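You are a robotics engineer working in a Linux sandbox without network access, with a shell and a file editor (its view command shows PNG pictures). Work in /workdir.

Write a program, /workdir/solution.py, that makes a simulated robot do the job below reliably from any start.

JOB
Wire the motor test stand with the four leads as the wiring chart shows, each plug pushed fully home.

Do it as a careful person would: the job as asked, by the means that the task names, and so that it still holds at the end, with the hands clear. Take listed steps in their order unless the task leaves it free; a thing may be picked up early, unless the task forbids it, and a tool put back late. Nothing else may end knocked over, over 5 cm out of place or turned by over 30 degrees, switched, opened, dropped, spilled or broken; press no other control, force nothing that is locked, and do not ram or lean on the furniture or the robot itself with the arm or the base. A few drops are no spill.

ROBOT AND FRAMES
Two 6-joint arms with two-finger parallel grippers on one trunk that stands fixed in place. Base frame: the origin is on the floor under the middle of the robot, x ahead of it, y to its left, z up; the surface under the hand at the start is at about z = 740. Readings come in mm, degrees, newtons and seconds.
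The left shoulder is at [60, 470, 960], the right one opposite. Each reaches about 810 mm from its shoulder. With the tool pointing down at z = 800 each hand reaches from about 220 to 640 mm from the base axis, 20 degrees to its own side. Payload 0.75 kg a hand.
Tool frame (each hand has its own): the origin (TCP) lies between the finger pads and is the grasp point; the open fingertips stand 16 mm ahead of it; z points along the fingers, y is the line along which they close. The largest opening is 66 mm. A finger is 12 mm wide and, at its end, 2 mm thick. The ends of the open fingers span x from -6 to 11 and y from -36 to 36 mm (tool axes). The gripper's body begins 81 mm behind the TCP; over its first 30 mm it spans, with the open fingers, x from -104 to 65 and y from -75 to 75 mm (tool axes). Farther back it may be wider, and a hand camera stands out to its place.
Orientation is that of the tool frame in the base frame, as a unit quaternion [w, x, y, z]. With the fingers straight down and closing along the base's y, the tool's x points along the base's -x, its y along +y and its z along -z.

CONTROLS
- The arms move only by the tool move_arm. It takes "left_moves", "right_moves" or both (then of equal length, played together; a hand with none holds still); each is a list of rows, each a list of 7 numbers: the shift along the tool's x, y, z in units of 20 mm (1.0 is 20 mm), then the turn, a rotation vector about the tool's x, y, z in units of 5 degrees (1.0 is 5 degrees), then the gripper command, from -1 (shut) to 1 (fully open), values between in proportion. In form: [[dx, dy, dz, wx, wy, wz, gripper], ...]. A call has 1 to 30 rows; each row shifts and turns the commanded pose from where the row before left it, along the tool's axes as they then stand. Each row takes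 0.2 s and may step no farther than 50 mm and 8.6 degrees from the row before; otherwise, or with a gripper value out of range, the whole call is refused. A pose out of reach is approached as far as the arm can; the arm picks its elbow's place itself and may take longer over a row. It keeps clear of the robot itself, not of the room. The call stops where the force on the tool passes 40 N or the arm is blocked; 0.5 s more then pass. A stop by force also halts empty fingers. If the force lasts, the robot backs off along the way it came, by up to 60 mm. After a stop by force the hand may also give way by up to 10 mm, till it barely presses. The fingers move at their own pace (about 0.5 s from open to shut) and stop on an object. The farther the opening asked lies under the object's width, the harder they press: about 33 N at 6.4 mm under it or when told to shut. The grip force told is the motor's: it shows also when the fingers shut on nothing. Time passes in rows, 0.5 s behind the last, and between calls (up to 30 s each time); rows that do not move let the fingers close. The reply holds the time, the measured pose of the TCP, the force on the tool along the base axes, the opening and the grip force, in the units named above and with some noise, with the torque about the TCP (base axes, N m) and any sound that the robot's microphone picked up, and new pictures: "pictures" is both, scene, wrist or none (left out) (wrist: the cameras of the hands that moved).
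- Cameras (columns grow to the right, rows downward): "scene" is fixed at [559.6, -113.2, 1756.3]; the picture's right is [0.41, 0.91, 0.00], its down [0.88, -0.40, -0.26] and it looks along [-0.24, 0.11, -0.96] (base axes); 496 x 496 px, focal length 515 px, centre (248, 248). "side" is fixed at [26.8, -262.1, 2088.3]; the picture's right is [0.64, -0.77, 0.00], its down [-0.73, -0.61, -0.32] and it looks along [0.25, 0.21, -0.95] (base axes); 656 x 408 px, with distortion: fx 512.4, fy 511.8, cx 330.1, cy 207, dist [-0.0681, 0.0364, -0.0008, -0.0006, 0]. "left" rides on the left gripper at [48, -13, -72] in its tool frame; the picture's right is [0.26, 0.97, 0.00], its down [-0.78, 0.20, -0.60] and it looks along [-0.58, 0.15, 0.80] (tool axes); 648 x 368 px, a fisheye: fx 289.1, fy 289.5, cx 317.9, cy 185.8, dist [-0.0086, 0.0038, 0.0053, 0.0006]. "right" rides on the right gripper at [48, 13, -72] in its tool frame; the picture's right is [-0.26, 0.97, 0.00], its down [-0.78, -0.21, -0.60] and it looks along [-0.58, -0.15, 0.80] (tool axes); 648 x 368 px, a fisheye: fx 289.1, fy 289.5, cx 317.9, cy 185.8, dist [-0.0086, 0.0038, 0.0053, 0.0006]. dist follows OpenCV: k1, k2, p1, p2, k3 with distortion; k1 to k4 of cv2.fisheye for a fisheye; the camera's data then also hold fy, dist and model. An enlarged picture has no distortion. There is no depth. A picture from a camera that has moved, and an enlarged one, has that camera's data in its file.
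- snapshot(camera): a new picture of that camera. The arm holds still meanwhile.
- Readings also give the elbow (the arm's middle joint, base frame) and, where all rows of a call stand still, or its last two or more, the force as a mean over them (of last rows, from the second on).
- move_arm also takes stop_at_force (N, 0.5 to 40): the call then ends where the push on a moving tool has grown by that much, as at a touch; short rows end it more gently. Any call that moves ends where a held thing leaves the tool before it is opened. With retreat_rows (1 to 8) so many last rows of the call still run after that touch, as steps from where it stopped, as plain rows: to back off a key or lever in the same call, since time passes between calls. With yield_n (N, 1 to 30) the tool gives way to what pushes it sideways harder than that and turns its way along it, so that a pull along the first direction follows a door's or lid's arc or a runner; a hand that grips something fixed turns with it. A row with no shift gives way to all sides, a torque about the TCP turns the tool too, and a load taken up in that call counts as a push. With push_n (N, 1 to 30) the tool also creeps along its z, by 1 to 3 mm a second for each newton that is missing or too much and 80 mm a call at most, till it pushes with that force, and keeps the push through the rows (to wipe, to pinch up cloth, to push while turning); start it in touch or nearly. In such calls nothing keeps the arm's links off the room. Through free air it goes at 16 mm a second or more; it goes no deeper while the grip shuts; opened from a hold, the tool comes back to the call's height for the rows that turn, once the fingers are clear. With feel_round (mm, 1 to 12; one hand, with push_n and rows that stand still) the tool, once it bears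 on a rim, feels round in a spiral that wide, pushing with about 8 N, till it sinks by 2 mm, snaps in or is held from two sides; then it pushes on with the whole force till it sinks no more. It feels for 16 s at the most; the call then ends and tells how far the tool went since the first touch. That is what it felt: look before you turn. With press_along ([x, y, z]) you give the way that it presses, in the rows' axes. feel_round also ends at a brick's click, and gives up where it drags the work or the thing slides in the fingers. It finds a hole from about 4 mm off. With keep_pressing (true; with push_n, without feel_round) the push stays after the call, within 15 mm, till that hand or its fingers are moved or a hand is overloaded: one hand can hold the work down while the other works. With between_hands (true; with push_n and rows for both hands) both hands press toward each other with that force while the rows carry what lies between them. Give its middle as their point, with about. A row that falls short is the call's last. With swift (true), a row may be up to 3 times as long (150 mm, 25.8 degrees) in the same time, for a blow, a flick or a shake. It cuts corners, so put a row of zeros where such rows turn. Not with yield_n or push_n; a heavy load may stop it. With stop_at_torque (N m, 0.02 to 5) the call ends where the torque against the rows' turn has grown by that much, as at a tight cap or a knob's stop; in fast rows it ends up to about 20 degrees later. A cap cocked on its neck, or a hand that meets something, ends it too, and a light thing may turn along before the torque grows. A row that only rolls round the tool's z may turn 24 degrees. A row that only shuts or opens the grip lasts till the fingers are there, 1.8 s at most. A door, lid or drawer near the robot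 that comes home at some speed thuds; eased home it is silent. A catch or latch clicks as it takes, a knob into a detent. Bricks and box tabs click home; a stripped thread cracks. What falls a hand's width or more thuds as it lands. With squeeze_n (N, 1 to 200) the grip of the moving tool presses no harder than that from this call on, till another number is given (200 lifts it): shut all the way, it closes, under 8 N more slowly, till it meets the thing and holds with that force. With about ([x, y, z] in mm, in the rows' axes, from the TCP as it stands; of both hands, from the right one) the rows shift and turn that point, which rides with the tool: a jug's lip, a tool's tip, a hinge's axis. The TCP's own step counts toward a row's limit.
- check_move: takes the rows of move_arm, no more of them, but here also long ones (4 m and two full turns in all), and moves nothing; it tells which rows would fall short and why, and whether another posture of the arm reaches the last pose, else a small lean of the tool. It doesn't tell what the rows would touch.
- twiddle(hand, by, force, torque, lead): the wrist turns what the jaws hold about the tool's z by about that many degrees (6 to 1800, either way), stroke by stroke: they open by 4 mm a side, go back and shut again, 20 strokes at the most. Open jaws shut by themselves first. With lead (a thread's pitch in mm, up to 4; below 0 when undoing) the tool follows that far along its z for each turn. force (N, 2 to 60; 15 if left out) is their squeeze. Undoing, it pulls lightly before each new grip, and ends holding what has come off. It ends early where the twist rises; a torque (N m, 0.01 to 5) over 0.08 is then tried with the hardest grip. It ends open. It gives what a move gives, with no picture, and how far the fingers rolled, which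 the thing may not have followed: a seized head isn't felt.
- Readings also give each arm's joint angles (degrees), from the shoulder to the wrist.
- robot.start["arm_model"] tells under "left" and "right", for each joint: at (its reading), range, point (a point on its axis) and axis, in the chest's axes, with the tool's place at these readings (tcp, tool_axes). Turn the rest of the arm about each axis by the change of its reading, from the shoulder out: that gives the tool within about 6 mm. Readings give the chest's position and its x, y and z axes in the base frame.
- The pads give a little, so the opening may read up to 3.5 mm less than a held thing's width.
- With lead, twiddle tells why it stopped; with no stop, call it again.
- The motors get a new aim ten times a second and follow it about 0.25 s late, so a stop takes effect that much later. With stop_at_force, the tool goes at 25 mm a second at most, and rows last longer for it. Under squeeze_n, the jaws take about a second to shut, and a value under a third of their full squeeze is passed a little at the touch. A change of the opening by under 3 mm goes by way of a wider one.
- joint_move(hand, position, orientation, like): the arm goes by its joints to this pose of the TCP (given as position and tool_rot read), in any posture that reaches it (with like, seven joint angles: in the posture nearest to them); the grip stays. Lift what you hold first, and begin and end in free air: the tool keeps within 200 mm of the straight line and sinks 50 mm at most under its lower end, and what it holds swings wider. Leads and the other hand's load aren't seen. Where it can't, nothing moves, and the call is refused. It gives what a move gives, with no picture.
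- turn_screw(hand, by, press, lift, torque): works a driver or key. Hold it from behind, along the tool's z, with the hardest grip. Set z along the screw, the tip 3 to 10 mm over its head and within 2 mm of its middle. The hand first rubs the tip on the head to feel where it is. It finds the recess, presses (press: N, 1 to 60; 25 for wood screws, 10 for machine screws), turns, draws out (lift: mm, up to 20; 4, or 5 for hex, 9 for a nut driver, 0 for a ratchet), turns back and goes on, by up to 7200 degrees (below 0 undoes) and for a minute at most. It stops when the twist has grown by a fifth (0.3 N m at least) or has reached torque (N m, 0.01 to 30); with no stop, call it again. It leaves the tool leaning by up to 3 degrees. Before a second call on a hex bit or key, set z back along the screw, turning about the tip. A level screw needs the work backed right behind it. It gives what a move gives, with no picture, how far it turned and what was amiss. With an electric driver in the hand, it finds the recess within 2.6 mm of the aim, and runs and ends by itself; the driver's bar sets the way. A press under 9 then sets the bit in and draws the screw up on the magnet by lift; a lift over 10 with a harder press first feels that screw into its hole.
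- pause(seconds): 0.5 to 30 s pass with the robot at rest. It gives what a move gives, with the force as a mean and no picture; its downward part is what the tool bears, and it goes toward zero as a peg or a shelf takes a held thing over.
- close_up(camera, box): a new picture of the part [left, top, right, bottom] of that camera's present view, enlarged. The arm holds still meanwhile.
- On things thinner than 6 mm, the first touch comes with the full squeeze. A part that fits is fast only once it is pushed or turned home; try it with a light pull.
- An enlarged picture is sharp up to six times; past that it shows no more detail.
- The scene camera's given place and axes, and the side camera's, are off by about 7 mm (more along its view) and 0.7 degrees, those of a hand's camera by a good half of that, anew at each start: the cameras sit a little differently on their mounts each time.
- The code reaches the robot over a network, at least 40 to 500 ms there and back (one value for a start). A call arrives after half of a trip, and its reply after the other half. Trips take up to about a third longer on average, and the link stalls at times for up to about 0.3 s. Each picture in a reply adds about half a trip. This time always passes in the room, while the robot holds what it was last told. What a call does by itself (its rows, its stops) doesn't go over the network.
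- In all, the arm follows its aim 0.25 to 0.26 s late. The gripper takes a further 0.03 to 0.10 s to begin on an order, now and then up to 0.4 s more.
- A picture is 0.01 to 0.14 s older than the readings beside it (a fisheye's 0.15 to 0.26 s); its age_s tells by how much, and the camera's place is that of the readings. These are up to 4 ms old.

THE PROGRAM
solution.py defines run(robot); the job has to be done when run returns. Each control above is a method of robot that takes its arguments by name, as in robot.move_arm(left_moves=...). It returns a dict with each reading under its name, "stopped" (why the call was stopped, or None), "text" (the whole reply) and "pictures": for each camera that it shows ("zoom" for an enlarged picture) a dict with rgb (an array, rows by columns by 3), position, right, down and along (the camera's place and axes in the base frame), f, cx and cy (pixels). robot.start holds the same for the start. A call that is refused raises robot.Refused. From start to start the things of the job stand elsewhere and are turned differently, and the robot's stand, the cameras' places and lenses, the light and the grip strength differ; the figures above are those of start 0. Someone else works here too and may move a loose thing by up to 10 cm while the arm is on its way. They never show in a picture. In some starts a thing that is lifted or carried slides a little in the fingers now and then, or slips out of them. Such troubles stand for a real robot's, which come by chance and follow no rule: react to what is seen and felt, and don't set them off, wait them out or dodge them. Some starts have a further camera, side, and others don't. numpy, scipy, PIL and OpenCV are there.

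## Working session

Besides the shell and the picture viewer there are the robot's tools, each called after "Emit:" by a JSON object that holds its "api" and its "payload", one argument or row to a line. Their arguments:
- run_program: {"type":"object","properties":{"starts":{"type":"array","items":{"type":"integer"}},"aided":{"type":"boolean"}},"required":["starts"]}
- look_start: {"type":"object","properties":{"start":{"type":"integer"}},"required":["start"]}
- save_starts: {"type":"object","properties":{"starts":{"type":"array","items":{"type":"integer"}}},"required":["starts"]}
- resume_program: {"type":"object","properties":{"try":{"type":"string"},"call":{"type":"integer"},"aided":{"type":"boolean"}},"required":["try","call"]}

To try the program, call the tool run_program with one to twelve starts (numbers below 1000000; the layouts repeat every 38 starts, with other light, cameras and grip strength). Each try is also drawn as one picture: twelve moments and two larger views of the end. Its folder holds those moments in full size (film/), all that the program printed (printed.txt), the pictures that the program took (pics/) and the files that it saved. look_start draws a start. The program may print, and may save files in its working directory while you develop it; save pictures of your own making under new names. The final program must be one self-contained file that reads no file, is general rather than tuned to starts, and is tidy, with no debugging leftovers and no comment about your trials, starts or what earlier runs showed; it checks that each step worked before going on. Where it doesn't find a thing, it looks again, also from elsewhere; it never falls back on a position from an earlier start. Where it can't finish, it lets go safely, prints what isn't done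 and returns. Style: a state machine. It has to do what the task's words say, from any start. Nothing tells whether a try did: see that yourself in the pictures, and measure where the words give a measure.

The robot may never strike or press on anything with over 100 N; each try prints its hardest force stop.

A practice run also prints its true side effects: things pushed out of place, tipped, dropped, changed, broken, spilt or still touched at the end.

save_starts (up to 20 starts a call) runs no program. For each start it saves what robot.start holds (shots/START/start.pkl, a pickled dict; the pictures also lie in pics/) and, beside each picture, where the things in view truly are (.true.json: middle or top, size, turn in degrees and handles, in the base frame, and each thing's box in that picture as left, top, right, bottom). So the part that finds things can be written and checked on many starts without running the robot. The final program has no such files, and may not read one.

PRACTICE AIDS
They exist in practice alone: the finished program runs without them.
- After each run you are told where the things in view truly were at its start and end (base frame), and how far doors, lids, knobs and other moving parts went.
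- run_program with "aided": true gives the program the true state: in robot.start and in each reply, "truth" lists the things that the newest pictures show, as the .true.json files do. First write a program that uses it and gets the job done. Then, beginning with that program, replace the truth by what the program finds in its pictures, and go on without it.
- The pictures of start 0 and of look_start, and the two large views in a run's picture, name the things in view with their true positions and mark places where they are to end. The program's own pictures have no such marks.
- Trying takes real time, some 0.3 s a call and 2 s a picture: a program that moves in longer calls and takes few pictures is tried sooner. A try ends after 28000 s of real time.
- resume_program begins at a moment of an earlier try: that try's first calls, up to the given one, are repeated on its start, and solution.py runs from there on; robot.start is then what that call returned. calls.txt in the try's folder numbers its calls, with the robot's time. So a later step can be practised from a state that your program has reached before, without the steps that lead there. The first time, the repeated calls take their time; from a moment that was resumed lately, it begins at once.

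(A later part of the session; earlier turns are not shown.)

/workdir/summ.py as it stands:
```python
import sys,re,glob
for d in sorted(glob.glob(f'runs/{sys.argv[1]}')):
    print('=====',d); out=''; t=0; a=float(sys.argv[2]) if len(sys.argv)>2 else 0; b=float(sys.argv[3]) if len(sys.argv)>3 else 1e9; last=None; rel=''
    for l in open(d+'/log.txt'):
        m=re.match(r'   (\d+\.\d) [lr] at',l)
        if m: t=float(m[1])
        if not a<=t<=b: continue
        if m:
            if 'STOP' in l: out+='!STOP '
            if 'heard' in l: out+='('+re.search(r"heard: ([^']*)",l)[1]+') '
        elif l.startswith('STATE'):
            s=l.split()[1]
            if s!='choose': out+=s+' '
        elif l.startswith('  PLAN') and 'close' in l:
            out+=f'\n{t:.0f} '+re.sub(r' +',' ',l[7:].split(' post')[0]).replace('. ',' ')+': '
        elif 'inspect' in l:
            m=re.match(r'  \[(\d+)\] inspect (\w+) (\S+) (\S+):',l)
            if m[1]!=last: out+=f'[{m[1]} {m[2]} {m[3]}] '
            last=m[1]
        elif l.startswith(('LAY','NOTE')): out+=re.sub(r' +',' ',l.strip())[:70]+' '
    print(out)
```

```bash
cd /workdir && cat parts/p6_plan.py parts/dev.py
```

```text
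# ---------------------------------------------------------------------------- planning

ROBOT_PLATE = np.array([(-300, -700, TABLE), (170, 700, 835)])
PLUG_IN_SOCKET = np.array([(-48, -11, -11), (0, 11, 11)])
BOOT_STATION = -42.5
MOST_ROLL = 50
OPEN_TABLE = 270
"""From this x on, the robot's plate doesn't hinder a grip."""


def gap_to(box, points):
    """How near any of the points comes to a box (its two corners); below 0 inside it."""
    beyond = np.maximum(box[0] - points, points - box[1])
    return (norm(np.maximum(beyond, 0), axis=1) + np.minimum(beyond.max(axis=1), 0)).min()


@dataclass(eq=False)
class Socket:
    """A socket, with what has been tried to get its plug in: the grips that failed, the places it has lain, the ways it was rolled over."""
    device: str
    colour: str
    frame: np.ndarray
    home: bool = False
    tries: int = 0
    failed: list = field(default_factory=list)
    places: list = field(default_factory=list)
    turnovers: list = field(default_factory=list)

    @property
    def on_device(self):
        return pose(DEVICES[self.device].sockets[self.colour] * Y)


class Stand:
    """The devices' poses and their sockets."""

    def __init__(self, devices):
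        self.devices = devices
        self.sockets = [Socket(name, colour, frame @ pose(y * Y)) for name, frame in devices.items() for colour, y in DEVICES[name].sockets.items()]
        self.obstacles = [(np.eye(4), ROBOT_PLATE)] + [(inv(frame), box) for name, frame in devices.items() for box in DEVICES[name].boxes]
        self.front = min(frame[0, 3] for frame in devices.values())

    def pair(self, colour):
        """A lead's two sockets, from right to left."""
        return sorted((socket for socket in self.sockets if socket.colour == colour), key=lambda socket: socket.frame[1, 3])

    def holder(self, plug):
        """The socket that this plug sticks in, or None."""
        for socket in self.pair(plug.colour):
            local = inv(socket.frame) @ plug.frame
            if np.all(np.abs(local[:3, 3] + 4 * X) < (13, 9, 12)) and local[0, 0] > 0.95:
                return socket
        return None

    def screens(self):
        devices = [(DEVICES[name].solid, frame, 4) for name, frame in self.devices.items()]
        return devices + [(PLUGS[socket.colour].body, socket.frame, 5) for socket in self.sockets if socket.home]

    def clearance(self, tool, opening):
        """The gap between a hand in this pose and the devices, the plugs in them or the robot's plate."""
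        points = place(tool, hand_points(opening))
        plugs = [(inv(socket.frame), PLUG_IN_SOCKET) for socket in self.sockets if socket.home and abs(socket.frame[1, 3] - tool[1, 3]) < 100]
        return min(gap_to(box, place(back, points)) for back, box in self.obstacles + plugs)


class Surroundings:
    """The other leads beside a plug, on top of it and hanging over it, in the plug's own axes."""

    def __init__(self, plug, stand):
        picture, (width, height), screens = plug.picture, plug.size, stand.screens()
        others = [colour for colour in PLUGS if colour != plug.colour]
        leads = np.max([picture.masks[colour] for colour in others], axis=0)
        bodies = np.max([picture.thick_masks[colour] for colour in others], axis=0)
        self.ground = corners(np.arange(-66, 10, 2), np.arange(-35, 36, 2), [4 - height / 2])
        points = place(plug.frame, self.ground)
        seen = picture.shows(points) & ~picture.hidden(points, [*screens, *picture.fingers(2), *PLUGS[plug.colour].screens(plug.fit.frame, 1.5)[:3]])
        self.leads, self.bodies = (seen & (picture.values(mask, points) > 0.6) for mask in (leads, bodies))
        self.top = corners(np.arange(-31, -2, 2), np.arange(4 - width / 2, width / 2 - 3, 2), [height / 2])
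        self.covering = picture.values(leads, place(plug.frame, self.top)) > 0.6
        self.covered = bool(self.covering.mean() > 0.04)
        plugged = [picture.masks[colour] for colour in others if any(socket.home for socket in stand.pair(colour))]
        self.hanging = np.zeros(len(points), bool)
        for mask, up in itertools.product(plugged, (14, 22, 30)):
            self.hanging |= picture.shows(points + up * Z) & (picture.values(mask, points + up * Z) > 0.6)

    def hindrance(self, station, opening, raised):
        """How much other leads are in the way of fingers that come down at this station."""
        along, aside = self.ground[:, 0] - station, np.abs(self.ground[:, 1]) - opening / 2
        under_tips, beside = (np.abs(along + 1) < 9) & (aside < 4), (np.abs(along + 2) < 14) & (aside < 11)
        cable, hanging, body = (4 * (each & under_tips).sum() for each in (self.leads, self.hanging, self.bodies))
        cover = (self.covering & (np.abs(self.top[:, 0] - station) < 11)).mean()
        return (min(cable / 100, 1) + (0 if raised else min(cable / 5, 6)) + min(hanging / 20, 12)
                + min(body / 5, 14) + (self.bodies & beside).sum() / 15 + min(100 * cover, 14) + 3 * self.covered)


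@dataclass
class Grip:
    """A way to take a plug: to plug it in (direct), or else only to lay it down in a better place.

    The fingers close at the station along the plug, with their tips past its axis by depth. A plug on
    its side is taken by its round boot, and rolled by turnover before it is laid down. A rake is no
    grip: the shut fingers come down aside of the cable, to draw it away from the robot's plate.
    """
    plug: Plug
    socket: Socket
    hand: Hand
    tilt: float
    opening: float
    station: float = MIDDLE[0]
    depth: float = 4.0
    roll: float = 0.0
    yaw: float = 0.0
    direct: bool = True
    covered: bool = False
    hindrance: float = 0.0
    cost: float = 0.0
    turnover: float = 0.0
    aside: float = 0.0

    @property
    def rakes(self):
        return self.aside != 0

    @property
    def loose_opening(self):
        """The opening that lets the plug go."""
        return 16 if self.station == BOOT_STATION else self.plug.size[0] + 14

    def tool(self, frame, up=0.0):
        """The hand's pose at a plug in this pose, drawn back by up."""
        return frame @ pose((self.station, self.aside, 0), self.roll * X) @ tool_pose((up - self.depth) * Z, self.yaw, self.tilt) @ pose(-FINGERTIP * Z)

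    def held(self):
        """The plug's pose in the hand; the fingers roll the body square, but not the round boot."""
        return inv(self.tool(pose(turn=-self.roll * (self.station != BOOT_STATION) * X)))


def pose_cost(stand, hand, tool, opening, margin):
    """What it costs that a pose is near an obstacle or the end of the arm's range; infinite if it can't be taken.

    The robot keeps a hand off its plate by its own reckoning, and as if the fingers were wide open.
    """
    spare = hand.chain.spare_reach(tool)
    gap = stand.clearance(tool, opening) if spare > 8 else 0
    joints = hand.chain.posture(tool) if gap > 2 else None
    off_plate = 0 if joints is None else gap_to(ROBOT_PLATE, place(hand.as_read(joints), hand_points(FULL_OPENING)))
    return np.inf if off_plate < 4 else 0.6 * max(0, margin - min(gap, off_plate - 2)) + 0.1 * max(0, 30 - spare)


def grip_cost(stand, grip, frame):
    """What it costs to take a plug in this pose with this grip and, if it is direct, to plug it in."""
    hand, tool, near = grip.hand, grip.tool(frame), grip.tool(frame, 45)
    cost = pose_cost(stand, hand, tool, grip.opening, 12) * (1 + len(grip.socket.failed))
    if np.isinf(cost) or np.isinf(pose_cost(stand, hand, near, grip.opening, 0)) or hand.chain.posture(hand.chain.drawn_in(moved(near, 80 * Z))) is None:
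        return np.inf
    later = (grip.socket.frame if grip.direct else frame @ pose(turn=grip.turnover * X)) @ inv(grip.held())
    cost += pose_cost(stand, hand, later, grip.plug.size[0], 8) if grip.direct else 0
    return cost if cost < np.inf and hand.chain.glides(tool, later) else np.inf


def fingertip_depth(size, station, opening, roll, tilt, height):
    """How far past a plug's axis the fingertips get when the lowest is this high, and how much they then grip."""
    sine, cosine = np.sin(np.radians(abs(roll))), np.cos(np.radians(roll))
    depth = (size[1] / 2 - height - (opening / 2 + 1.6) * sine) / cosine - 5 * np.sin(np.radians(abs(tilt)))
    return depth, depth - (0 if station == BOOT_STATION else size[0] / 2 * sine - (size[1] / 2 - 2.5) * cosine)


def grips_on_table(plug, socket, hands, around):
    """All grips worth thinking of, with what they cost before reach and clearance are looked at."""
    kinds = [(False, (-17, -26, -8), (0, 20, -20, 35), (0, 180), (0, 10, 18, 26, 34)),
             (False, [BOOT_STATION], (14, 28), (0, 180), (26, 34) if plug.on_side else (0, 10, 18, 26, 34))]
    if not plug.on_side and len(socket.failed) < 3:
        kinds.append((True, (-17, -22, -13, -26), (20, 15, 10, 27, 34), [0], (0, 7, 14, 21)))
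    for direct, stations, tilts, yaws, rolls in kinds:
        failed = [each for each in socket.failed if each.direct == direct]
        for station, slack, raised in itertools.product(stations, (14, 8), (False, True)):
            opening = slack + (9 if station == BOOT_STATION else plug.size[0])
            hindrance = around.hindrance(station, opening, raised)
            base = (0 if direct else 7) + hindrance + 0.6 * raised + 0.5 * (slack < 10) + 0.1 * abs(station + 17)
            base += 0.4 * sum(each.station == station for each in failed) ** 2
            for lean, yaw, roll in itertools.product(tilts, yaws, {side * roll for roll in rolls for side in (-1, 1)}):
                tilt, to_flat = -lean if yaw else lean, plug.on_side * (180 * (roll < 0) - plug.roll)
                turnover = np.clip(to_flat, -MOST_ROLL - roll, MOST_ROLL - roll) * (station == BOOT_STATION)
                depth, bite = fingertip_depth(plug.size, station, opening, roll, tilt, 6.5 if raised else 2 if direct else 0.5)
                cost = base + 0.06 * abs(tilt - 20 * direct) + (0.15 if direct else 0.05) * abs(roll) + yaw / 180 + 0.4 * max(0, 6 - bite)
                cost += sum(max(0, 1.2 - (abs(each.roll - roll) + abs(each.tilt - tilt) + abs(each.yaw - yaw)) / 25) for each in failed)
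                cost += ((to_flat - turnover) / 28 if turnover else 3.3 * plug.on_side) ** 2 + 3 * sum(each * turnover > 0 for each in socket.turnovers)
                for hand in hands if bite > 1.2 else []:
                    yield Grip(plug, socket, hand, tilt, opening, station, min(depth, 8), roll, yaw, direct, around.covered, hindrance, cost, turnover)


def rakes_for(plug, socket, hands):
    """The ways to rake a plug that lies along the robot's plate into the open; after a miss, from farther along its cable."""
    misses = sum(norm(each[:2] - plug.frame[:2, 3]) < 8 for each in socket.places)
    for hand, tilt, station, gap in itertools.product(hands, (-20, -28, -36), (-48, -70, -100, -130, -170), (13, 17, 22)):
        cost = 5 + 2 * misses + 0.03 * abs(tilt) + 0.025 * abs(station + 48 + 45 * misses) + max(0, 13 - station / 20 - gap) / 3
        if place(plug.frame, station * X)[0] < OPEN_TABLE - 30 and abs(plug.frame[0, 1]) > 0.6 and plug.frame[2, 2] > 0.99:
            yield Grip(plug, socket, hand, tilt, 8, station, plug.size[1] / 2 - 8, yaw=-heading(plug.frame), direct=False,
                       cost=cost, aside=-gap * np.sign(plug.frame[0, 1]))


def best_grip(stand, hands, plug, socket):
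    """The cheapest grip that works, or None."""
    if stand.holder(plug):
        grips = [Grip(plug, socket, hand, tilt, plug.size[0] + 14, cost=0.06 * abs(tilt - 20)) for hand in hands for tilt in (15, 20, 27, 34)]
    else:
        grips = [*grips_on_table(plug, socket, hands, Surroundings(plug, stand)), *rakes_for(plug, socket, hands)]
    best, lowest = None, np.inf
    for grip in sorted(grips, key=lambda each: each.cost):
        if grip.cost >= lowest:
            break
        grip.cost += grip_cost(stand, grip, plug.frame)
        if grip.cost < lowest:
            best, lowest = grip, grip.cost
    return best


def resting_place(stand, hands, grip, held, leads):
    """Where the hand can lay down the plug that it holds, so that it can then be taken and plugged in."""
    hand, now, socket = grip.hand, grip.hand.tool @ held, grip.socket
    other = next(each for each in stand.pair(socket.colour) if each is not socket)
    footprint = corners(np.arange(-50, 11, 6), np.arange(-24, 25, 6), [0])
    level, places = TABLE + grip.plug.size[1] / 2, []
    for x, y, turn in itertools.product(np.arange(290, stand.front - 90, 25), now[1, 3] + np.arange(-200, 201, 25), range(-90, 91, 30)):
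        frame = pose([x, y, level], (heading(now) + turn) * Z)
        boots = [norm(place(each, -46 * X) - place(other.frame, -46 * X)) for each in (frame, now)]
        if abs(y) < 470 and not (other.home and boots[0] > boots[1] + 5):
            crowding = (leads.query(place(frame, footprint)[:, :2], distance_upper_bound=5)[0] < 5).mean()
            used = sum(max(0, 1 - norm(frame[:2, 3] - each[:2]) / 50) for each in socket.places)
            places.append((20 * crowding + 3 * used + 0.012 * norm(frame[:2, 3] - now[:2, 3]) + 0.01 * (abs(turn) + abs(heading(frame))), frame))
    reachable = []
    for _, frame in sorted(places, key=lambda each: each[0]):
        rolled = frame @ pose(turn=grip.turnover * X)
        tool = rolled @ inv(held)
        if tool[2, 2] > -0.55 or pose_cost(stand, hand, tool, grip.loose_opening, 20) > 1 or not hand.chain.glides(hand.tool, tool):
            continue
        if any(grip_cost(stand, Grip(grip.plug, socket, each, tilt, 36), frame) < 2.5 for each in hands for tilt in (20, 30)):
            return rolled
        reachable.append(rolled)
    return min(reachable, key=lambda frame: norm(frame[:2, 3] - socket.frame[:2, 3]) + abs(heading(frame)), default=None)
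import pickle, time, os
np.set_printoptions(precision=2, suppress=True, linewidth=170)
LOG, MOVES, SHOWN = [], [], [0]
import builtins
_out=open('log.txt','w',buffering=1)
def log(*a): builtins.print(*a,file=_out)
def keep(hand, data, picture):
    picture.index = len(LOG)
    LOG.append(dict(jpg=cv2.imencode('.jpg', data['rgb'],[cv2.IMWRITE_JPEG_QUALITY,97,cv2.IMWRITE_JPEG_SAMPLING_FACTOR,cv2.IMWRITE_JPEG_SAMPLING_FACTOR_444])[1], f=data['f'], cx=data['cx'], cy=data['cy'], tool=picture.tool, mount=hand.mount, w=hand.opening, white=hand.white, side=hand.side, q=hand.joints, t=hand.reply['clock'], fits=[]))
CAP=[900]
class Cap(BaseException): pass
def note(hand, n):
    r = hand.reply
    err = hand.tool[:3, 3] - hand.wanted[:3, 3] if hasattr(hand, 'wanted') else 0
    MOVES.append(dict(side=hand.side, q=hand.joints, F=hand.force, M=np.array(r[hand.side + '_torque']), t=r['clock'], text=r['text'], tag=getattr(hand,'tag',None)))
    extra = [l[:170] for l in r['text'].split('\n') if not l.startswith(('left_', 'right_', 'clock', 'chest', 'stop')) and 'joints allow' not in l]
    log(f"   {r['clock']:.1f} {hand.side[0]} at", hand.tool[:3, 3].round(1), n, 'err', np.round(err,1), 'F', hand.force, 'w', hand.opening, 'g', r[hand.side + '_grip_force'], 'STOP '+r['stopped'][:90] if r['stopped'] else '', extra or '')
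    if r['clock'] > CAP[0]: raise Cap
def show(picture, fits, tag):
    fits = fits if isinstance(fits, list) else [fits]
    im = (255 * (picture.rgb[..., ::-1] / 255) ** .8).astype(np.uint8).copy()
    for fit in fits:
        if fit is None: continue
        LOG[picture.index]['fits'].append((tag, fit.frame, fit.share()))
        for p, c in zip(fit.marks.pixels, fit.confirmed):
            cv2.circle(im, (int(p[0] * 16), int(p[1] * 16)), 20, (0, 255, 0) if c > .5 else (0, 0, 255), -1, cv2.LINE_AA, 4)
        if tag not in ('survey',): log(f'  [{picture.index}] {tag}: share {fit.share():.2f} n {len(fit.confirmed)} cost {fit.cost:.1f}', fit.frame[:3, 3].round(1), 'hd %.1f' % heading(fit.frame), turn_of(pose(turn=-heading(fit.frame) * Z) @ fit.frame)[:2].round(1))
    os.makedirs('o', exist_ok=True); cv2.imwrite(f'o/{picture.index:03d}_{tag.replace(" ", "_")}.jpg', im)
def log_plans(job, best):
    for (plug,socket),g in job.plans.items():
        log('  PLAN' if g is not None and g is best else '  plan', plug.colour, plug.middle.round(), '->', socket.device[:5], f't{socket.tries}f{len(socket.failed)}', 'none' if g is None else f'{g.hand.side} {"direct" if g.direct else "RAKE%d"%g.aside if g.rakes else "SHIFT"} st {g.station} op {g.opening} dep {g.depth:.1f} roll {g.roll} tilt {g.tilt} yaw {g.yaw} hind {g.hindrance:.1f} cost {g.cost:.1f} post {job.postponement(g):.1f} {"close" if plug.close else ""}')
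def save():
    import resource; log('RSS', resource.getrusage(resource.RUSAGE_SELF).ru_maxrss//1024, 'cpu', time.process_time())
    pickle.dump((LOG, MOVES), open('log.pkl', 'wb'))
```

```bash
cd /workdir && cat parts/p7_job.py
```

```text
# ---------------------------------------------------------------------------- the job

PUSHES = (0, 0, 3, 6, 9, 11, 13, 13, 15, 17)
"""The forces with which a plug is pressed, one after the other, till it is home."""
CARRY_LEVEL = SOCKET_LEVEL + 34
MOST_TRIES, MOST_SURVEYS, MOST_MISSES, MOST_CHECKS, MOST_REFUSALS = 10, 5, 3, 4, 4


def standing(x, y, yaw):
    return pose([x, y, SOCKET_LEVEL], yaw * Z)


def calibrate(hands, devices, views):
    """Finds the joints' offsets and the devices' poses that agree best with all views of the devices."""
    def misfit(values):
        offsets, places = dict(zip(hands, values[:12].reshape(2, 6))), dict(zip(devices, values[12:].reshape(-1, 3)))
        errors = [inv(standing(*places[name])) @ hand.chain.forward(joints + offsets[hand])[0] @ seen for name, hand, joints, seen in views]
        return np.r_[np.ravel([np.r_[error[:3, 3] / 2, turn_of(error) / 0.6] for error in errors]), values[:12] / np.tile([0.7] * 3 + [3] * 3, 2)]

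    start = np.r_[np.zeros(12), np.ravel([(*frame[:2, 3], heading(frame)) for frame in devices.values()])]
    values = least_squares(misfit, start, loss="soft_l1", f_scale=2).x
    log("calibrated", values, "rms", np.sqrt((misfit(values) ** 2).mean()), len(views))  # dev
    for hand, offsets in zip(hands, values[:12].reshape(2, 6)):
        hand.correct(offsets)
    return {name: standing(*each) for name, each in zip(devices, values[12:].reshape(-1, 3))}


class Job:
    """The state machine. Each state is a method that returns the next one; the last returns None.

    prepare > find_devices > survey > choose > approach > choose > grasp > lift > carry > align > push >
    release > choose ... > check > finish > report. The states rake and lay_down put a plug where it
    is easier to take; withdraw and let_go lead back from a step that didn't work.
    """

    def __init__(self, robot):
        self.robot, self.hands = robot, [Hand(robot, side) for side in ("left", "right")]
        self.stand = None
        self.plugs, self.leads, self.plans = [], [], {}  # the loose plugs, the leads' courses, the best grips
        self.fresh = False  # whether nothing was moved since the last survey
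        self.hand = self.grip = None  # the working hand and how it takes its plug
        self.expected = self.held = None  # that plug's pose on the table, and in the hand
        self.device = None  # its device's pose, as the working hand sees it
        self.searches = self.surveys = self.misses = self.checks = self.refusals = 0

    def run(self):
        state = self.prepare
        while state:
            log("STATE", state.__name__)  # dev
            try:
                state = state()
            except self.robot.Refused as refusal:
                print(f"A call was refused: {refusal}")
                state = self.after_refusal()

    # ------------------------------------------------------------------------ helpers

    def after_refusal(self):
        self.refusals += 1
        if self.refusals > MOST_REFUSALS + 2:
            return self.report
        if self.held is not None:
            return self.withdraw if self.in_socket() else self.lay_down
        return self.finish if self.refusals > MOST_REFUSALS else self.choose if self.stand else self.prepare

    def park(self, hand):
        hand.set_opening(FULL_OPENING)
        hand.swing(view_pose([275, 370 * hand.sign, TABLE], 400, 0, -13))

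    def use(self, hand):
        """Makes this the working hand, and takes the other out of the way."""
        if self.hand not in (None, hand):
            self.park(self.hand)
        self.hand = hand

    def view(self, hand, centre, distance, yaw, tilt, radius):
        self.use(hand)
        hand.set_opening(FULL_OPENING)
        hand.swing(view_pose(centre, distance, yaw, tilt))
        return hand.look(centre, radius)

    def rise(self):
        """Takes the open hand back along its fingers and then up, to where it can swing freely."""
        hand, self.held = self.hand, None
        across, along = hand.tool[:3, 1:3].T
        back = hand.chain.drawn_in(moved(hand.tool, 30 * unit(Z - across[2] * across - along)))
        hand.move(back, hand.chain.drawn_in(moved(back, max(0, TABLE + 150 - back[2, 3]) * Z)))

    def holding(self):
        return self.hand.opening > (2.0 if self.grip.station == BOOT_STATION else self.grip.plug.size[0] - 6)

    def note_plug(self, plug):
        """Puts a plug on the list of loose ones, in place of an older sight of it."""
        self.plugs = [each for each in self.plugs if each.colour != plug.colour or norm((each.middle - plug.middle)[:2]) > 30] + [plug]

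    def socket_for(self, plug):
        """The socket that this plug sticks in, else the free one on its side of the lead, or None."""
        twins = [each for each in self.plugs if each.colour == plug.colour and each is not plug]
        free = [socket for socket in self.stand.pair(plug.colour) if not socket.home and socket not in map(self.stand.holder, twins)]
        holder = self.stand.holder(plug)
        if holder or not free:
            return holder if holder in free else None
        on_left = plug.middle[1] > twins[0].middle[1] if twins else heading(plug.frame) > 0
        return free[-1 if on_left else 0]

    def postponement(self, grip):
        """Free plugs go first, and leads that won't come to lie over other plugs; a begun lead is finished.

        Of a lead's two ends, the one with the shorter way goes first, so that it doesn't roll the other over.
        """
        right, left = self.stand.pair(grip.plug.colour)
        span = left.frame[1, 3] - right.frame[1, 3]
        buried = sum(-40 < plug.middle[1] - right.frame[1, 3] < span + 40 and plug.middle[0] > self.stand.front - 100 - span / 4
                     for plug in self.plugs if plug.colour != grip.plug.colour)
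        order = -2 if right.home or left.home else 2 * buried + span / 150 + norm(grip.plug.middle - grip.socket.frame[:3, 3]) / 500
        return order + np.clip(grip.hindrance - 1.5, 0, 3.5) + 0.8 * len(grip.socket.failed) + 0.2 * grip.direct - 1.0 * grip.plug.close

    def see_socket(self, radius=0):
        """Measures the held plug and its device. False if they aren't both seen well."""
        socket, hand, shape = self.grip.socket, self.hand, PLUGS[self.grip.plug.colour]
        picture = hand.look(place(hand.tool @ self.held, (5 + radius) * X), 50 + radius)
        plug = fit_held(picture, socket.colour, self.held)
        device = fit_device(picture, socket.device, self.device, radius, shape.screens(plug.frame, 1.5))
        if device.share() < 0.6:
            device = fit_device(picture, socket.device, self.device, 20, shape.screens(plug.frame, 1.5))
        show(picture, [plug, device], "both")  # dev
        if plug.share() < 0.4 or device.share() < 0.5:
            return False
        self.held, self.device = inv(picture.tool) @ plug.frame, device.frame
        log("REL", self.tip(), turn_of(inv(self.device) @ plug.frame), "held", self.held[:3, 3], turn_of(inv(self.grip.held()) @ self.held))  # dev
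        return True

    def tip(self):
        """The held plug's tip in the socket's axes."""
        return place(inv(self.device @ self.grip.socket.on_device) @ self.hand.tool @ self.held, PLUGS[self.grip.plug.colour].tip_length * X)

    def in_socket(self):
        return self.tip()[0] > -1 and norm(self.tip()[1:]) < 10

    def tool_for(self, tip):
        """The hand's pose that has the plug in line with the socket, with its tip here."""
        return self.device @ self.grip.socket.on_device @ pose(tip - PLUGS[self.grip.plug.colour].tip_length * X) @ inv(self.held)

    def fits_socket(self):
        """Whether the hand can push the plug home, as it now holds it."""
        tool = self.tool_for((PLUGS[self.grip.plug.colour].tip_length + 1) * X)
        return self.hand.chain.posture(tool) is not None and self.stand.clearance(tool, self.hand.opening) > 1 and tool[2, 2] < -0.66

    def press(self, lead, force, advance):
        """Presses the plug along the socket's axis. Once the tip is in, the socket guides it sideways."""
        tip, length = self.tip(), PLUGS[self.grip.plug.colour].tip_length
        target = self.tool_for(np.r_[min(tip[0] + advance, length + 0.5), tip[1:] * (tip[0] > 2)])
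        log("PRESS", force)  # dev
        return self.hand.press(target, lead, force * self.device[:3, 0], place(self.hand.tool @ self.held, length * X))

    def inspect(self, socket):
        """Looks at a socket and notes whether its plug is home; one that is only partly in is to be taken again."""
        colour, centre, partly_in = socket.colour, place(socket.frame, -5 * X), None
        for distance, yaw in ((190, 0), (230, 20), (230, -20)):
            hand = max(self.hands, key=lambda each: each.chain.spare_reach(view_pose(centre, distance, yaw, 10)) + 60 * (each is self.hand))
            picture = self.view(hand, centre, distance, yaw, 10, 60)
            device = fit_device(picture, socket.device, self.stand.devices[socket.device], 15, PLUGS[colour].screens(socket.frame, 3)[:1])
            starts = [device.frame @ socket.on_device @ pose(depth * X) for depth in (1, -3, -7)]
            plug = max((Plug(colour, fit_plug(picture, colour, start, (8, 0.5, 0.2, 1, 1, 1)), picture, True) for start in starts), key=Plug.quality)
            short = PLUGS[colour].home_depth - (inv(device.frame) @ plug.fit.frame)[0, 3]
            show(picture, [plug.fit, device], f"inspect {colour} {short:.2f} {plug.likeness:.2f}")  # dev
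            seen = device.share() > 0.6 and plug.likeness > 0.4 and plug.fit.share() > 0.4
            socket.home, partly_in = seen and short < 0.5, plug if seen else partly_in
            if socket.home:
                return
        self.fresh = False
        if partly_in:
            partly_in.close = False
            self.note_plug(partly_in)

    # ------------------------------------------------------------------------ states

    def prepare(self):
        """Both hands go aside, take the table's colour and find their cameras' true places."""
        for hand in self.hands:
            self.park(hand)
        for hand in self.hands:
            hand.white = np.median(hand.look([320, 330 * hand.sign, TABLE], 80).rgb.reshape(-1, 3), axis=0)
            for yaw in (30, -30, 0):
                if hand.find_fingers():
                    break
                self.view(hand, [320, 330 * hand.sign, TABLE], 300, yaw, -13, 80)
        return self.find_devices

    def find_devices(self):
        """Searches the far side of the table, then views each device from several sides."""
        row, found, views = 505 + (0, 60, -60)[self.searches % 3], {}, []
        self.searches += 1

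        def search(hand, picture, name, expected, radius):
            fit = fit_device(picture, name, expected, radius)
            if fit.share() > 0.65 and has_paint(picture, name, fit.frame):
                show(picture, fit, name)  # dev
                views.append((name, hand, hand.joints, inv(picture.tool) @ fit.frame))
                if name not in found or fit.gain() > found[name].gain():
                    found[name] = fit

        def best(name):
            return standing(*found[name].frame[:2, 3], heading(found[name].frame))

        for hand, y in itertools.product(self.hands, (370, 120)):
            picture = self.view(hand, [row - 25, y * hand.sign, TABLE + 20], 390, 0, 12, 165)
            for name, aside in itertools.product(DEVICES, (-80, 0, 80)):
                search(hand, picture, name, standing(row, y * hand.sign + aside, 0), 55)
        views.clear()
        for hand, name, (yaw, tilt, distance) in itertools.product(self.hands[::-1], list(found), ((0, 20, 280), (35, 32, 330), (-35, 32, 330))):
            centre = place(best(name), (15, 0, 20))
            if centre[1] * hand.sign > -200 and hand.chain.posture(view_pose(centre, distance, yaw, tilt)) is not None:
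                search(hand, self.view(hand, centre, distance, yaw, tilt, DEVICES[name].width / 2 + 45), name, best(name), 65)
        views = [(name, hand, joints, seen) for name, hand, joints, seen in views
                 if norm((hand.chain.forward(joints)[0] @ seen - best(name))[:2, 3]) < 45]
        if len({name for name, *_ in views}) < len(DEVICES):
            return self.find_devices if self.searches < 3 else self.finish
        self.stand = Stand(calibrate(self.hands, {name: best(name) for name in found}, views))
        return self.survey

    def survey(self):
        """Looks over the whole table for the loose plugs; after a fruitless look, from other places."""
        aside, yaw = ((0, 0), (50, 25), (-50, -25))[self.surveys % 3]
        far, screens, seen, leads = self.stand.front - 55, self.stand.screens(), [], []
        for hand in sorted(self.hands, key=lambda each: each is not self.hand):
            for x, y, tilt in ((far, 120, 8), (275, 120, -13), (far, 370, 8), (275, 370, -13)):
                picture = self.view(hand, [x, y * hand.sign + aside, TABLE], 400, yaw, tilt, 160)
                grid = corners(np.arange(x - 130, min(x + 130, self.stand.front), 3), y * hand.sign + aside + np.arange(-150, 150, 3), [TABLE + 4])
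                grid = grid[picture.shows(grid) & ~picture.hidden(grid, screens)]
                leads += [(colour, grid[picture.values(picture.masks[colour], grid) > 0.6, :2]) for colour in PLUGS]
                here = [plug_at(picture, colour, point) for colour in PLUGS if not all(socket.home for socket in self.stand.pair(colour))
                        for point in thick_spots(picture, colour, screens) if 160 < point[0] < self.stand.front + 60 and abs(point[1]) < 600]
                show(picture, [plug.fit for plug in here], "survey")  # dev
                seen += [plug for plug in here if plug.likeness > (0.45 if self.surveys else 0.6)]
        self.plugs, self.leads, self.fresh = [], leads, True
        for plug in sorted(seen, key=Plug.quality, reverse=True):
            alike = [each for each in self.plugs if each.colour == plug.colour]
            room = sum(not socket.home for socket in self.stand.pair(plug.colour))
            if len(alike) < room and all(norm((each.middle - plug.middle)[:2]) > 30 for each in alike):
                self.plugs.append(plug)
        self.surveys += 1
        log("PLUGS", *[f"\n     {p.colour} {p.middle} {heading(p.frame):.0f} {p.likeness:.2f}" for p in self.plugs])  # dev
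        return self.choose

    def choose(self):
        """Picks the plug to take next, and how."""
        if all(socket.home or socket.tries >= MOST_TRIES for socket in self.stand.sockets):
            return self.check
        wanted = [(plug, self.socket_for(plug)) for plug in self.plugs]
        wanted = [(plug, socket) for plug, socket in wanted if socket and socket.tries < MOST_TRIES]
        self.plans = {key: self.plans[key] if key in self.plans else best_grip(self.stand, self.hands, *key) for key in wanted}
        grip = min(filter(None, self.plans.values()), key=self.postponement, default=None)
        log_plans(self, grip)  # dev
        if grip is None:
            return self.survey if self.surveys < MOST_SURVEYS else self.check
        if not (grip.direct or grip.plug.close or self.fresh):
            return self.survey
        self.grip, self.expected = grip, grip.plug.fit.frame
        self.plugs.remove(grip.plug)
        if not grip.plug.close:
            return self.approach
        self.use(grip.hand)
        grip.socket.tries += 1
        self.fresh, self.misses, self.surveys = False, 0, 0
        for each in self.plugs:
            each.close = False
        return self.rake if grip.rakes else self.grasp

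    def approach(self):
        """Looks at the chosen plug from close above it."""
        hand, middle = self.grip.hand, place(self.expected, MIDDLE)
        yaw = hand.chain.bearing(middle)
        tilt = next((tilt for tilt in (-10, 0, 10, 20) if hand.chain.spare_reach(view_pose(middle, 270, yaw, tilt)) > 10), 30)
        seen = plug_near(self.view(hand, middle, 270, yaw, tilt, 80), self.grip.plug.colour, self.expected, 75, self.stand.screens())
        if seen is None:
            return self.survey if self.surveys < MOST_SURVEYS else self.choose
        self.note_plug(seen)
        return self.choose

    def rake(self):
        """Sets the shut fingers behind the cable, as near to the plate as the robot lets them, and draws the plug out."""
        grip, hand, frame = self.grip, self.hand, self.grip.plug.frame
        behind, slack = grip.tool(frame), BOOT_STATION - grip.station
        grip.socket.places.append(frame[:3, 3])
        hand.set_opening(grip.opening)
        if hand.swing(moved(behind, 15 * X + 125 * Z)) and hand.move(moved(behind, 15 * X + 14 * Z)):
            hand.ease(moved(behind, 14 * Z))
            hand.ease(moved(hand.tool, (behind[2, 3] - hand.tool[2, 3]) * Z))
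            hand.wipe((OPEN_TABLE + 0.6 * slack - hand.tool[0, 3]) * X - 0.3 * slack * frame[1, 0] * Y)
            hand.move(moved(hand.tool, 25 * Z - 5 * X))
            self.expected = moved(self.expected, 30 * X)
        self.rise()
        return self.approach

    def grasp(self):
        """Brings the fingers round the plug, looking on the way, and shuts them."""
        grip, hand, plug = self.grip, self.hand, self.grip.plug
        near = grip.tool(plug.frame, 45)
        hand.set_opening(next((wide for wide in (52, 42) if self.stand.clearance(near, wide) > 8), grip.opening))
        if not (hand.swing(moved(near, 80 * Z)) and hand.move(near)):
            return self.let_go
        seen = plug_near(hand.look(plug.middle, 45), plug.colour, plug.fit.frame, 20, self.stand.screens())
        if seen is None or norm(seen.middle - plug.middle) > 15 or seen.frame[:3, 0] @ plug.frame[:3, 0] < 0.95:
            return self.let_go
        if seen.on_side != plug.on_side:
            self.note_plug(seen)
            self.rise()
            return self.choose
        frame = seen.frame
        if not (hand.open_to(grip.opening) and hand.move(grip.tool(frame, 14)) and hand.ease(grip.tool(frame))):
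            return self.let_go
        if grip.station != BOOT_STATION:
            closer = plug_near(hand.look(seen.middle, 40), plug.colour, seen.fit.frame, 0, [])
            frame = closer.frame if closer and closer.fit.share() > 0.5 and not closer.on_side and norm(closer.middle - seen.middle) < 6 else frame
        if norm(hand.tool[:3, 3] - grip.tool(frame)[:3, 3]) > 1.3:
            hand.ease(grip.tool(frame))
        log("GRASP error", (inv(frame) @ hand.tool)[:3, 3] - grip.tool(np.eye(4))[:3, 3])  # dev
        hand.open_to(0)
        if not self.holding() or hand.opening > (13 if grip.station == BOOT_STATION else plug.size[0] + (1.5 if grip.direct else 6)):
            return self.let_go
        self.held = pose((inv(hand.tool) @ grip.tool(frame))[:3, 3] * (1, 0, 1)) @ grip.held()
        self.device = self.stand.devices[grip.socket.device]
        return self.push if self.stand.holder(plug) else self.lift

    def lift(self):
        """Lifts the plug, first drawing it out from under a lead that lies on it, and sees how it sits in the fingers."""
        hand, grip, frame = self.hand, self.grip, self.grip.plug.frame
        up, drawn = (grip.tool(frame, 1) - grip.tool(frame))[:3, 3], moved(hand.tool, 2 * Z - 35 * frame[:3, 0])
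        start = drawn if grip.covered and self.stand.clearance(drawn, hand.opening) > 3 else hand.tool
        ways = [moved(start, 62 * way - back * frame[:3, 0]) for way in (up, Z) for back in (10, 0)]
        lifted = max(ways, key=lambda tool: min(10, self.stand.clearance(tool, hand.opening)))
        if not (hand.move(start, hand.chain.drawn_in(lifted)) and self.holding() and grip.direct):
            return self.lay_down
        picture = hand.look(place(hand.tool @ self.held, MIDDLE), 40)
        fit = fit_held(picture, grip.plug.colour, self.held)
        show(picture, fit, "held")  # dev
        if fit.share() < 0.4:
            return self.lay_down
        self.held = inv(picture.tool) @ fit.frame
        log("HELD", turn_of(inv(grip.held()) @ self.held), (inv(grip.held()) @ self.held)[:3, 3])  # dev
        return self.carry if self.fits_socket() else self.lay_down

    def carry(self):
        """Takes the plug along the front of the devices, above the plugs in them, to its socket."""
        hand = self.hand
        clear = moved(hand.tool, min(0, self.stand.front - 65 - hand.tool[0, 3]) * X)
        ready = hand.chain.drawn_in(self.tool_for(np.array([-42, 0, CARRY_LEVEL - SOCKET_LEVEL])))
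        return self.align if hand.move(clear, ready) and self.holding() else self.lay_down

    def align(self):
        """Lines the plug up before its socket. The last stretch goes along the axis, so that all joints lead that way."""
        hand = self.hand
        if not (self.see_socket(15) and self.fits_socket() and all(hand.move(self.tool_for(-gap * X)) for gap in (24, 10))):
            return self.lay_down
        return self.push if self.holding() and self.see_socket() and hand.ease(self.tool_for(-3 * X)) else self.withdraw

    def push(self):
        """Presses the plug in, a little harder each time, till it has snapped in and goes no farther."""
        shape, stops = PLUGS[self.grip.plug.colour], 0
        if not self.see_socket():
            return self.withdraw
        lead, home = self.hand.lead_toward(self.device[:3, 0]), shape.tip_length + shape.home_depth
        for force in PUSHES:
            before = self.tip()[0]
            stops += not self.press(lead, min(force, 10) if before > home - 0.8 else force, 1)
            if not self.holding():
                return self.let_go
            self.see_socket()
            depth = self.tip()[0]
            if (force > 10 and depth > home - 0.8 and depth < before + 0.3) or (force > 5 and depth < 0.8) or stops > 1:
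                break
        self.press(lead, 0, 0)
        return self.release if depth > home - 2.5 else self.withdraw

    def withdraw(self):
        """Draws a plug that didn't go in straight back, to line it up anew."""
        self.misses += 1
        if self.holding():
            self.hand.move(moved(self.hand.tool, -(self.tip()[0] + 30) * self.device[:3, 0]))
        if not self.holding() or self.in_socket():
            return self.let_go
        return self.align if self.misses < MOST_MISSES else self.lay_down

    def release(self):
        """Lets go of a plug in its socket, and makes sure that it is home."""
        self.hand.open_to(self.grip.loose_opening)
        self.rise()
        self.inspect(self.grip.socket)
        return self.choose

    def lay_down(self):
        """Puts the held plug on the table, where it is easier to take or else where it came from."""
        hand, grip, socket = self.hand, self.grip, self.grip.socket
        if not self.holding():
            return self.let_go
        if grip.turnover:
            socket.turnovers.append(grip.turnover)
        else:
            socket.places.append(grip.plug.frame[:3, 3])
        leads = KDTree(np.concatenate([points for colour, points in self.leads if colour != socket.colour] + [np.zeros((1, 2))]))
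        frame = resting_place(self.stand, self.hands, grip, self.held, leads)
        frame = grip.plug.frame if frame is None else frame
        log("LAY at", frame[:3, 3], heading(frame))  # dev
        tool = frame @ inv(self.held)
        tool = moved(tool, max(1, TABLE + 2 - place(tool, hand_points(grip.loose_opening))[:, 2].min()) * Z)
        high = moved(hand.tool, max(0, CARRY_LEVEL - (hand.tool @ self.held)[2, 3]) * Z + min(0, self.stand.front - 65 - hand.tool[0, 3]) * X)
        above = hand.chain.drawn_in(moved(tool, (CARRY_LEVEL - frame[2, 3]) * Z))
        if not (hand.move(high, above, moved(tool, 12 * Z)) and self.holding()):
            if self.holding():
                hand.move(moved(hand.tool, min(0, tool[2, 3] + 12 - hand.tool[2, 3]) * Z))
            return self.let_go
        hand.ease(tool)
        hand.open_to(grip.loose_opening)
        self.expected = pose(frame[:3, 3], heading(frame) * Z)
        self.rise()
        socket.failed = socket.failed + [grip] if grip.direct else []
        return self.approach

    def let_go(self):
        """After a grip that failed or a plug that slipped out: opens, rises and looks for the plug again."""
        hand, grip = self.hand, self.grip
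        if self.held is not None:
            last = hand.tool @ self.held
            self.expected = last if self.in_socket() else pose([*last[:2, 3], TABLE + grip.plug.size[1] / 2], heading(last) * Z)
        hand.open_to(max(grip.opening, hand.opening))
        self.rise()
        grip.socket.failed.append(grip)
        return self.approach

    def check(self):
        """Looks at all sockets once more, as later work may have pulled a plug out."""
        self.checks, self.surveys = self.checks + 1, 0
        done = [socket for socket in self.stand.sockets if socket.home]
        for socket in sorted(done, key=lambda each: -each.frame[1, 3] * self.hand.sign):
            self.inspect(socket)
        return self.finish if all(socket.home for socket in done) or self.checks >= MOST_CHECKS else self.choose

    def finish(self):
        """Takes the working hand clear of the stand."""
        if self.hand:
            self.park(self.hand)
        return self.report

    def report(self):
        if self.stand is None:
            print("Not done: the devices were not all found, so no lead is plugged in.")
        elif all(socket.home for socket in self.stand.sockets):
            print("All eight plugs are home.")
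        else:
            for socket in self.stand.sockets:
                if not socket.home:
                    print(f"Not done: the {socket.colour} plug is not home in the {socket.device}.")
        return None


def run(robot):
    Job(robot).run()
```

```bash
cd /workdir && python summ.py '037*' | cut -c1-220 | head -150
```

```text
===== runs/037_start75
prepare find_devices survey approach 
273 grey [515 187 771.] -> servo t0f0 left direct st -17.0 op 35 dep 4.0 roll 0.0 tilt 20 yaw 0.0 hind 0.0 cost 0.6: grasp push release [35 grey -0.08] approach 
316 orange [ 435 -231 748.] -> motor t0f0 right direct st -17 op 35 dep 6.8 roll 0 tilt 20 yaw 0 hind 0.0 cost 0.0: grasp lift carry align push (snap) release [50 orange 0.03] approach 
379 orange [491 140 748.] -> servo t0f0 left direct st -13 op 29 dep 1.2 roll 0 tilt 34 yaw 0 hind 4.3 cost 6.8: grasp lift carry align push (snap) release [65 orange 0.03] approach 
438 yellow [406 77 747.] -> servo t0f0 left direct st -17 op 30 dep 4.7 roll 0 tilt 15 yaw 0 hind 0.0 cost 0.3: grasp lift carry align push (snap) release [80 yellow -0.02] approach 
499 yellow [ 389 -345 746.] -> motor t0f0 right direct st -17 op 30 dep 4.3 roll 0 tilt 20 yaw 0 hind 0.0 cost 0.0: grasp lift carry align push (snap) release [95 yellow -0.02] approach 
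557 green [ 243 -326 745.] -> motor t0f0 right direct st -17 op 31 dep 0.0 roll -14 tilt 10 yaw 0 hind 0.0 cost 5.3: grasp lift carry align push (snap) release [111 green 0.06] approach 
622 green [248 221 744.] -> servo t0f0 left direct st -17 op 37 dep 0.9 roll 7 tilt 20 yaw 0 hind 0.0 cost 1.9: grasp lift carry align push (snap) release [126 green 0.09] survey 
```

View /workdir/runs/037_start75/film.png

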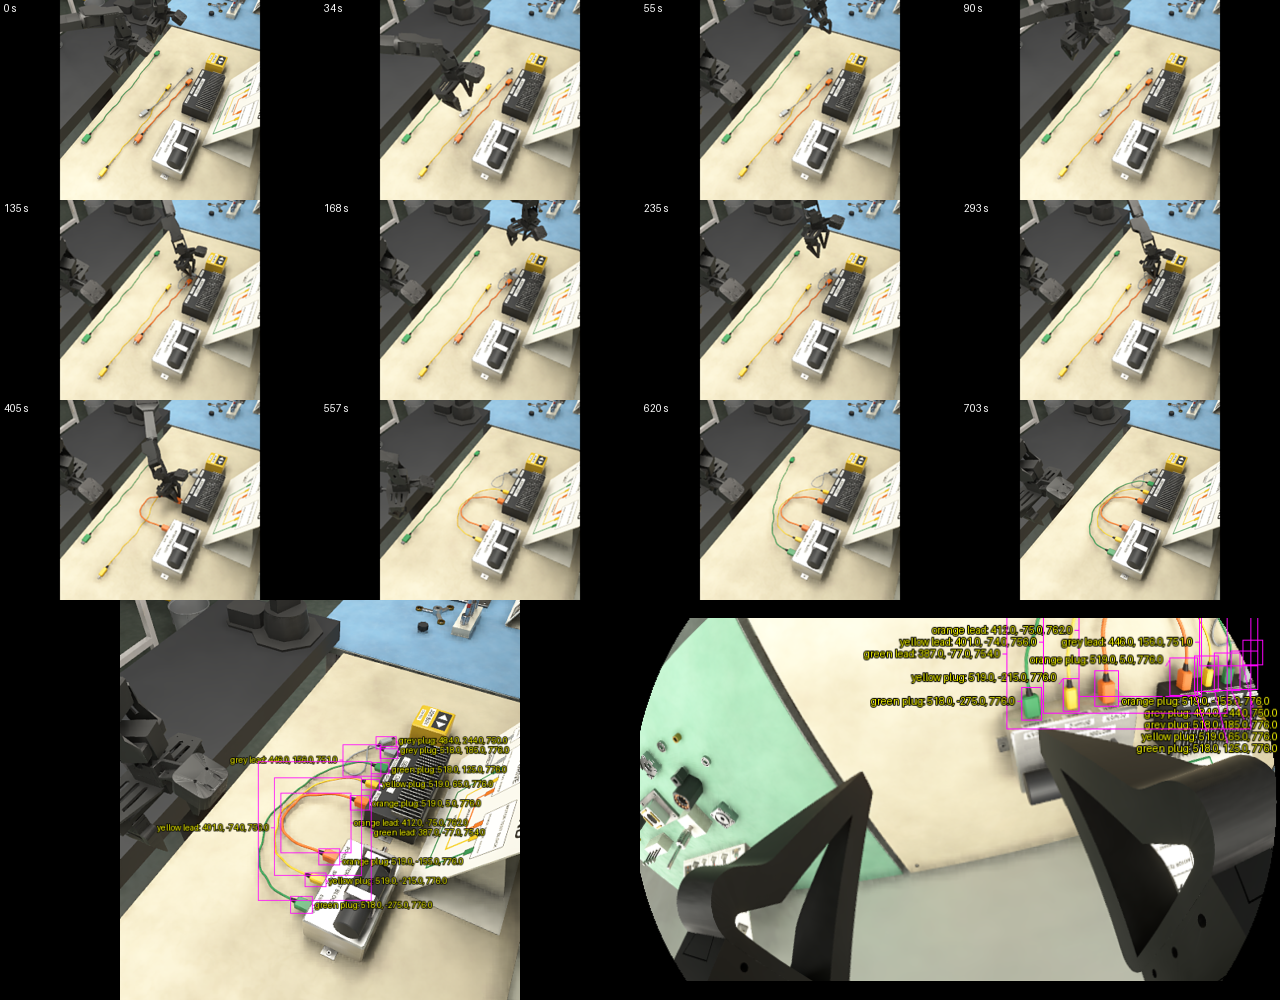

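```bash
cd /workdir && ls runs/037_start75; grep -n -i "grey" runs/037_start75/log.txt | cut -c1-220 | head -40
```

```text
calls.txt
film
film.png
log.pkl
log.txt
o
pics
printed.txt
solution.py
54:     grey [480.37 242.66 748.05] 69 0.78
62:  PLAN grey [480. 243. 748.] -> jog b t0f0 left direct st -17 op 35 dep 5.2 roll 0 tilt 15 yaw 0 hind 0.0 cost 0.3 post -46.7 
66:  [25] grey 0.82: share 0.85 n 184 cost 0.3 [531.6 187.3 771.7] hd 1.1 [ 0.9 -1.3]
74:  PLAN grey [515. 187. 771.] -> servo t0f0 left direct st -17.0 op 35 dep 4.0 roll 0.0 tilt 20 yaw 0.0 hind 0.0 cost 0.6 post -47.9 close
78:  [26] grey 0.98: share 0.78 n 314 cost 0.0 [531.8 187.8 774.8] hd 0.6 [ 0.9 -0.6]
82:  [27] grey 0.92: share 0.80 n 318 cost 0.0 [532.  187.6 774.9] hd 0.6 [ 0.7 -0.2]
125:  [35] inspect grey -0.08 0.94: share 0.85 n 266 cost 9.9 [531.7 188.3 774.7] hd 0.8 [ 0.6 -0.1]
126:  [35] inspect grey -0.08 0.94: share 0.96 n 330 cost 0.0 [532.3  98.2 774.6] hd 0.9 [0.3 0.7]
```

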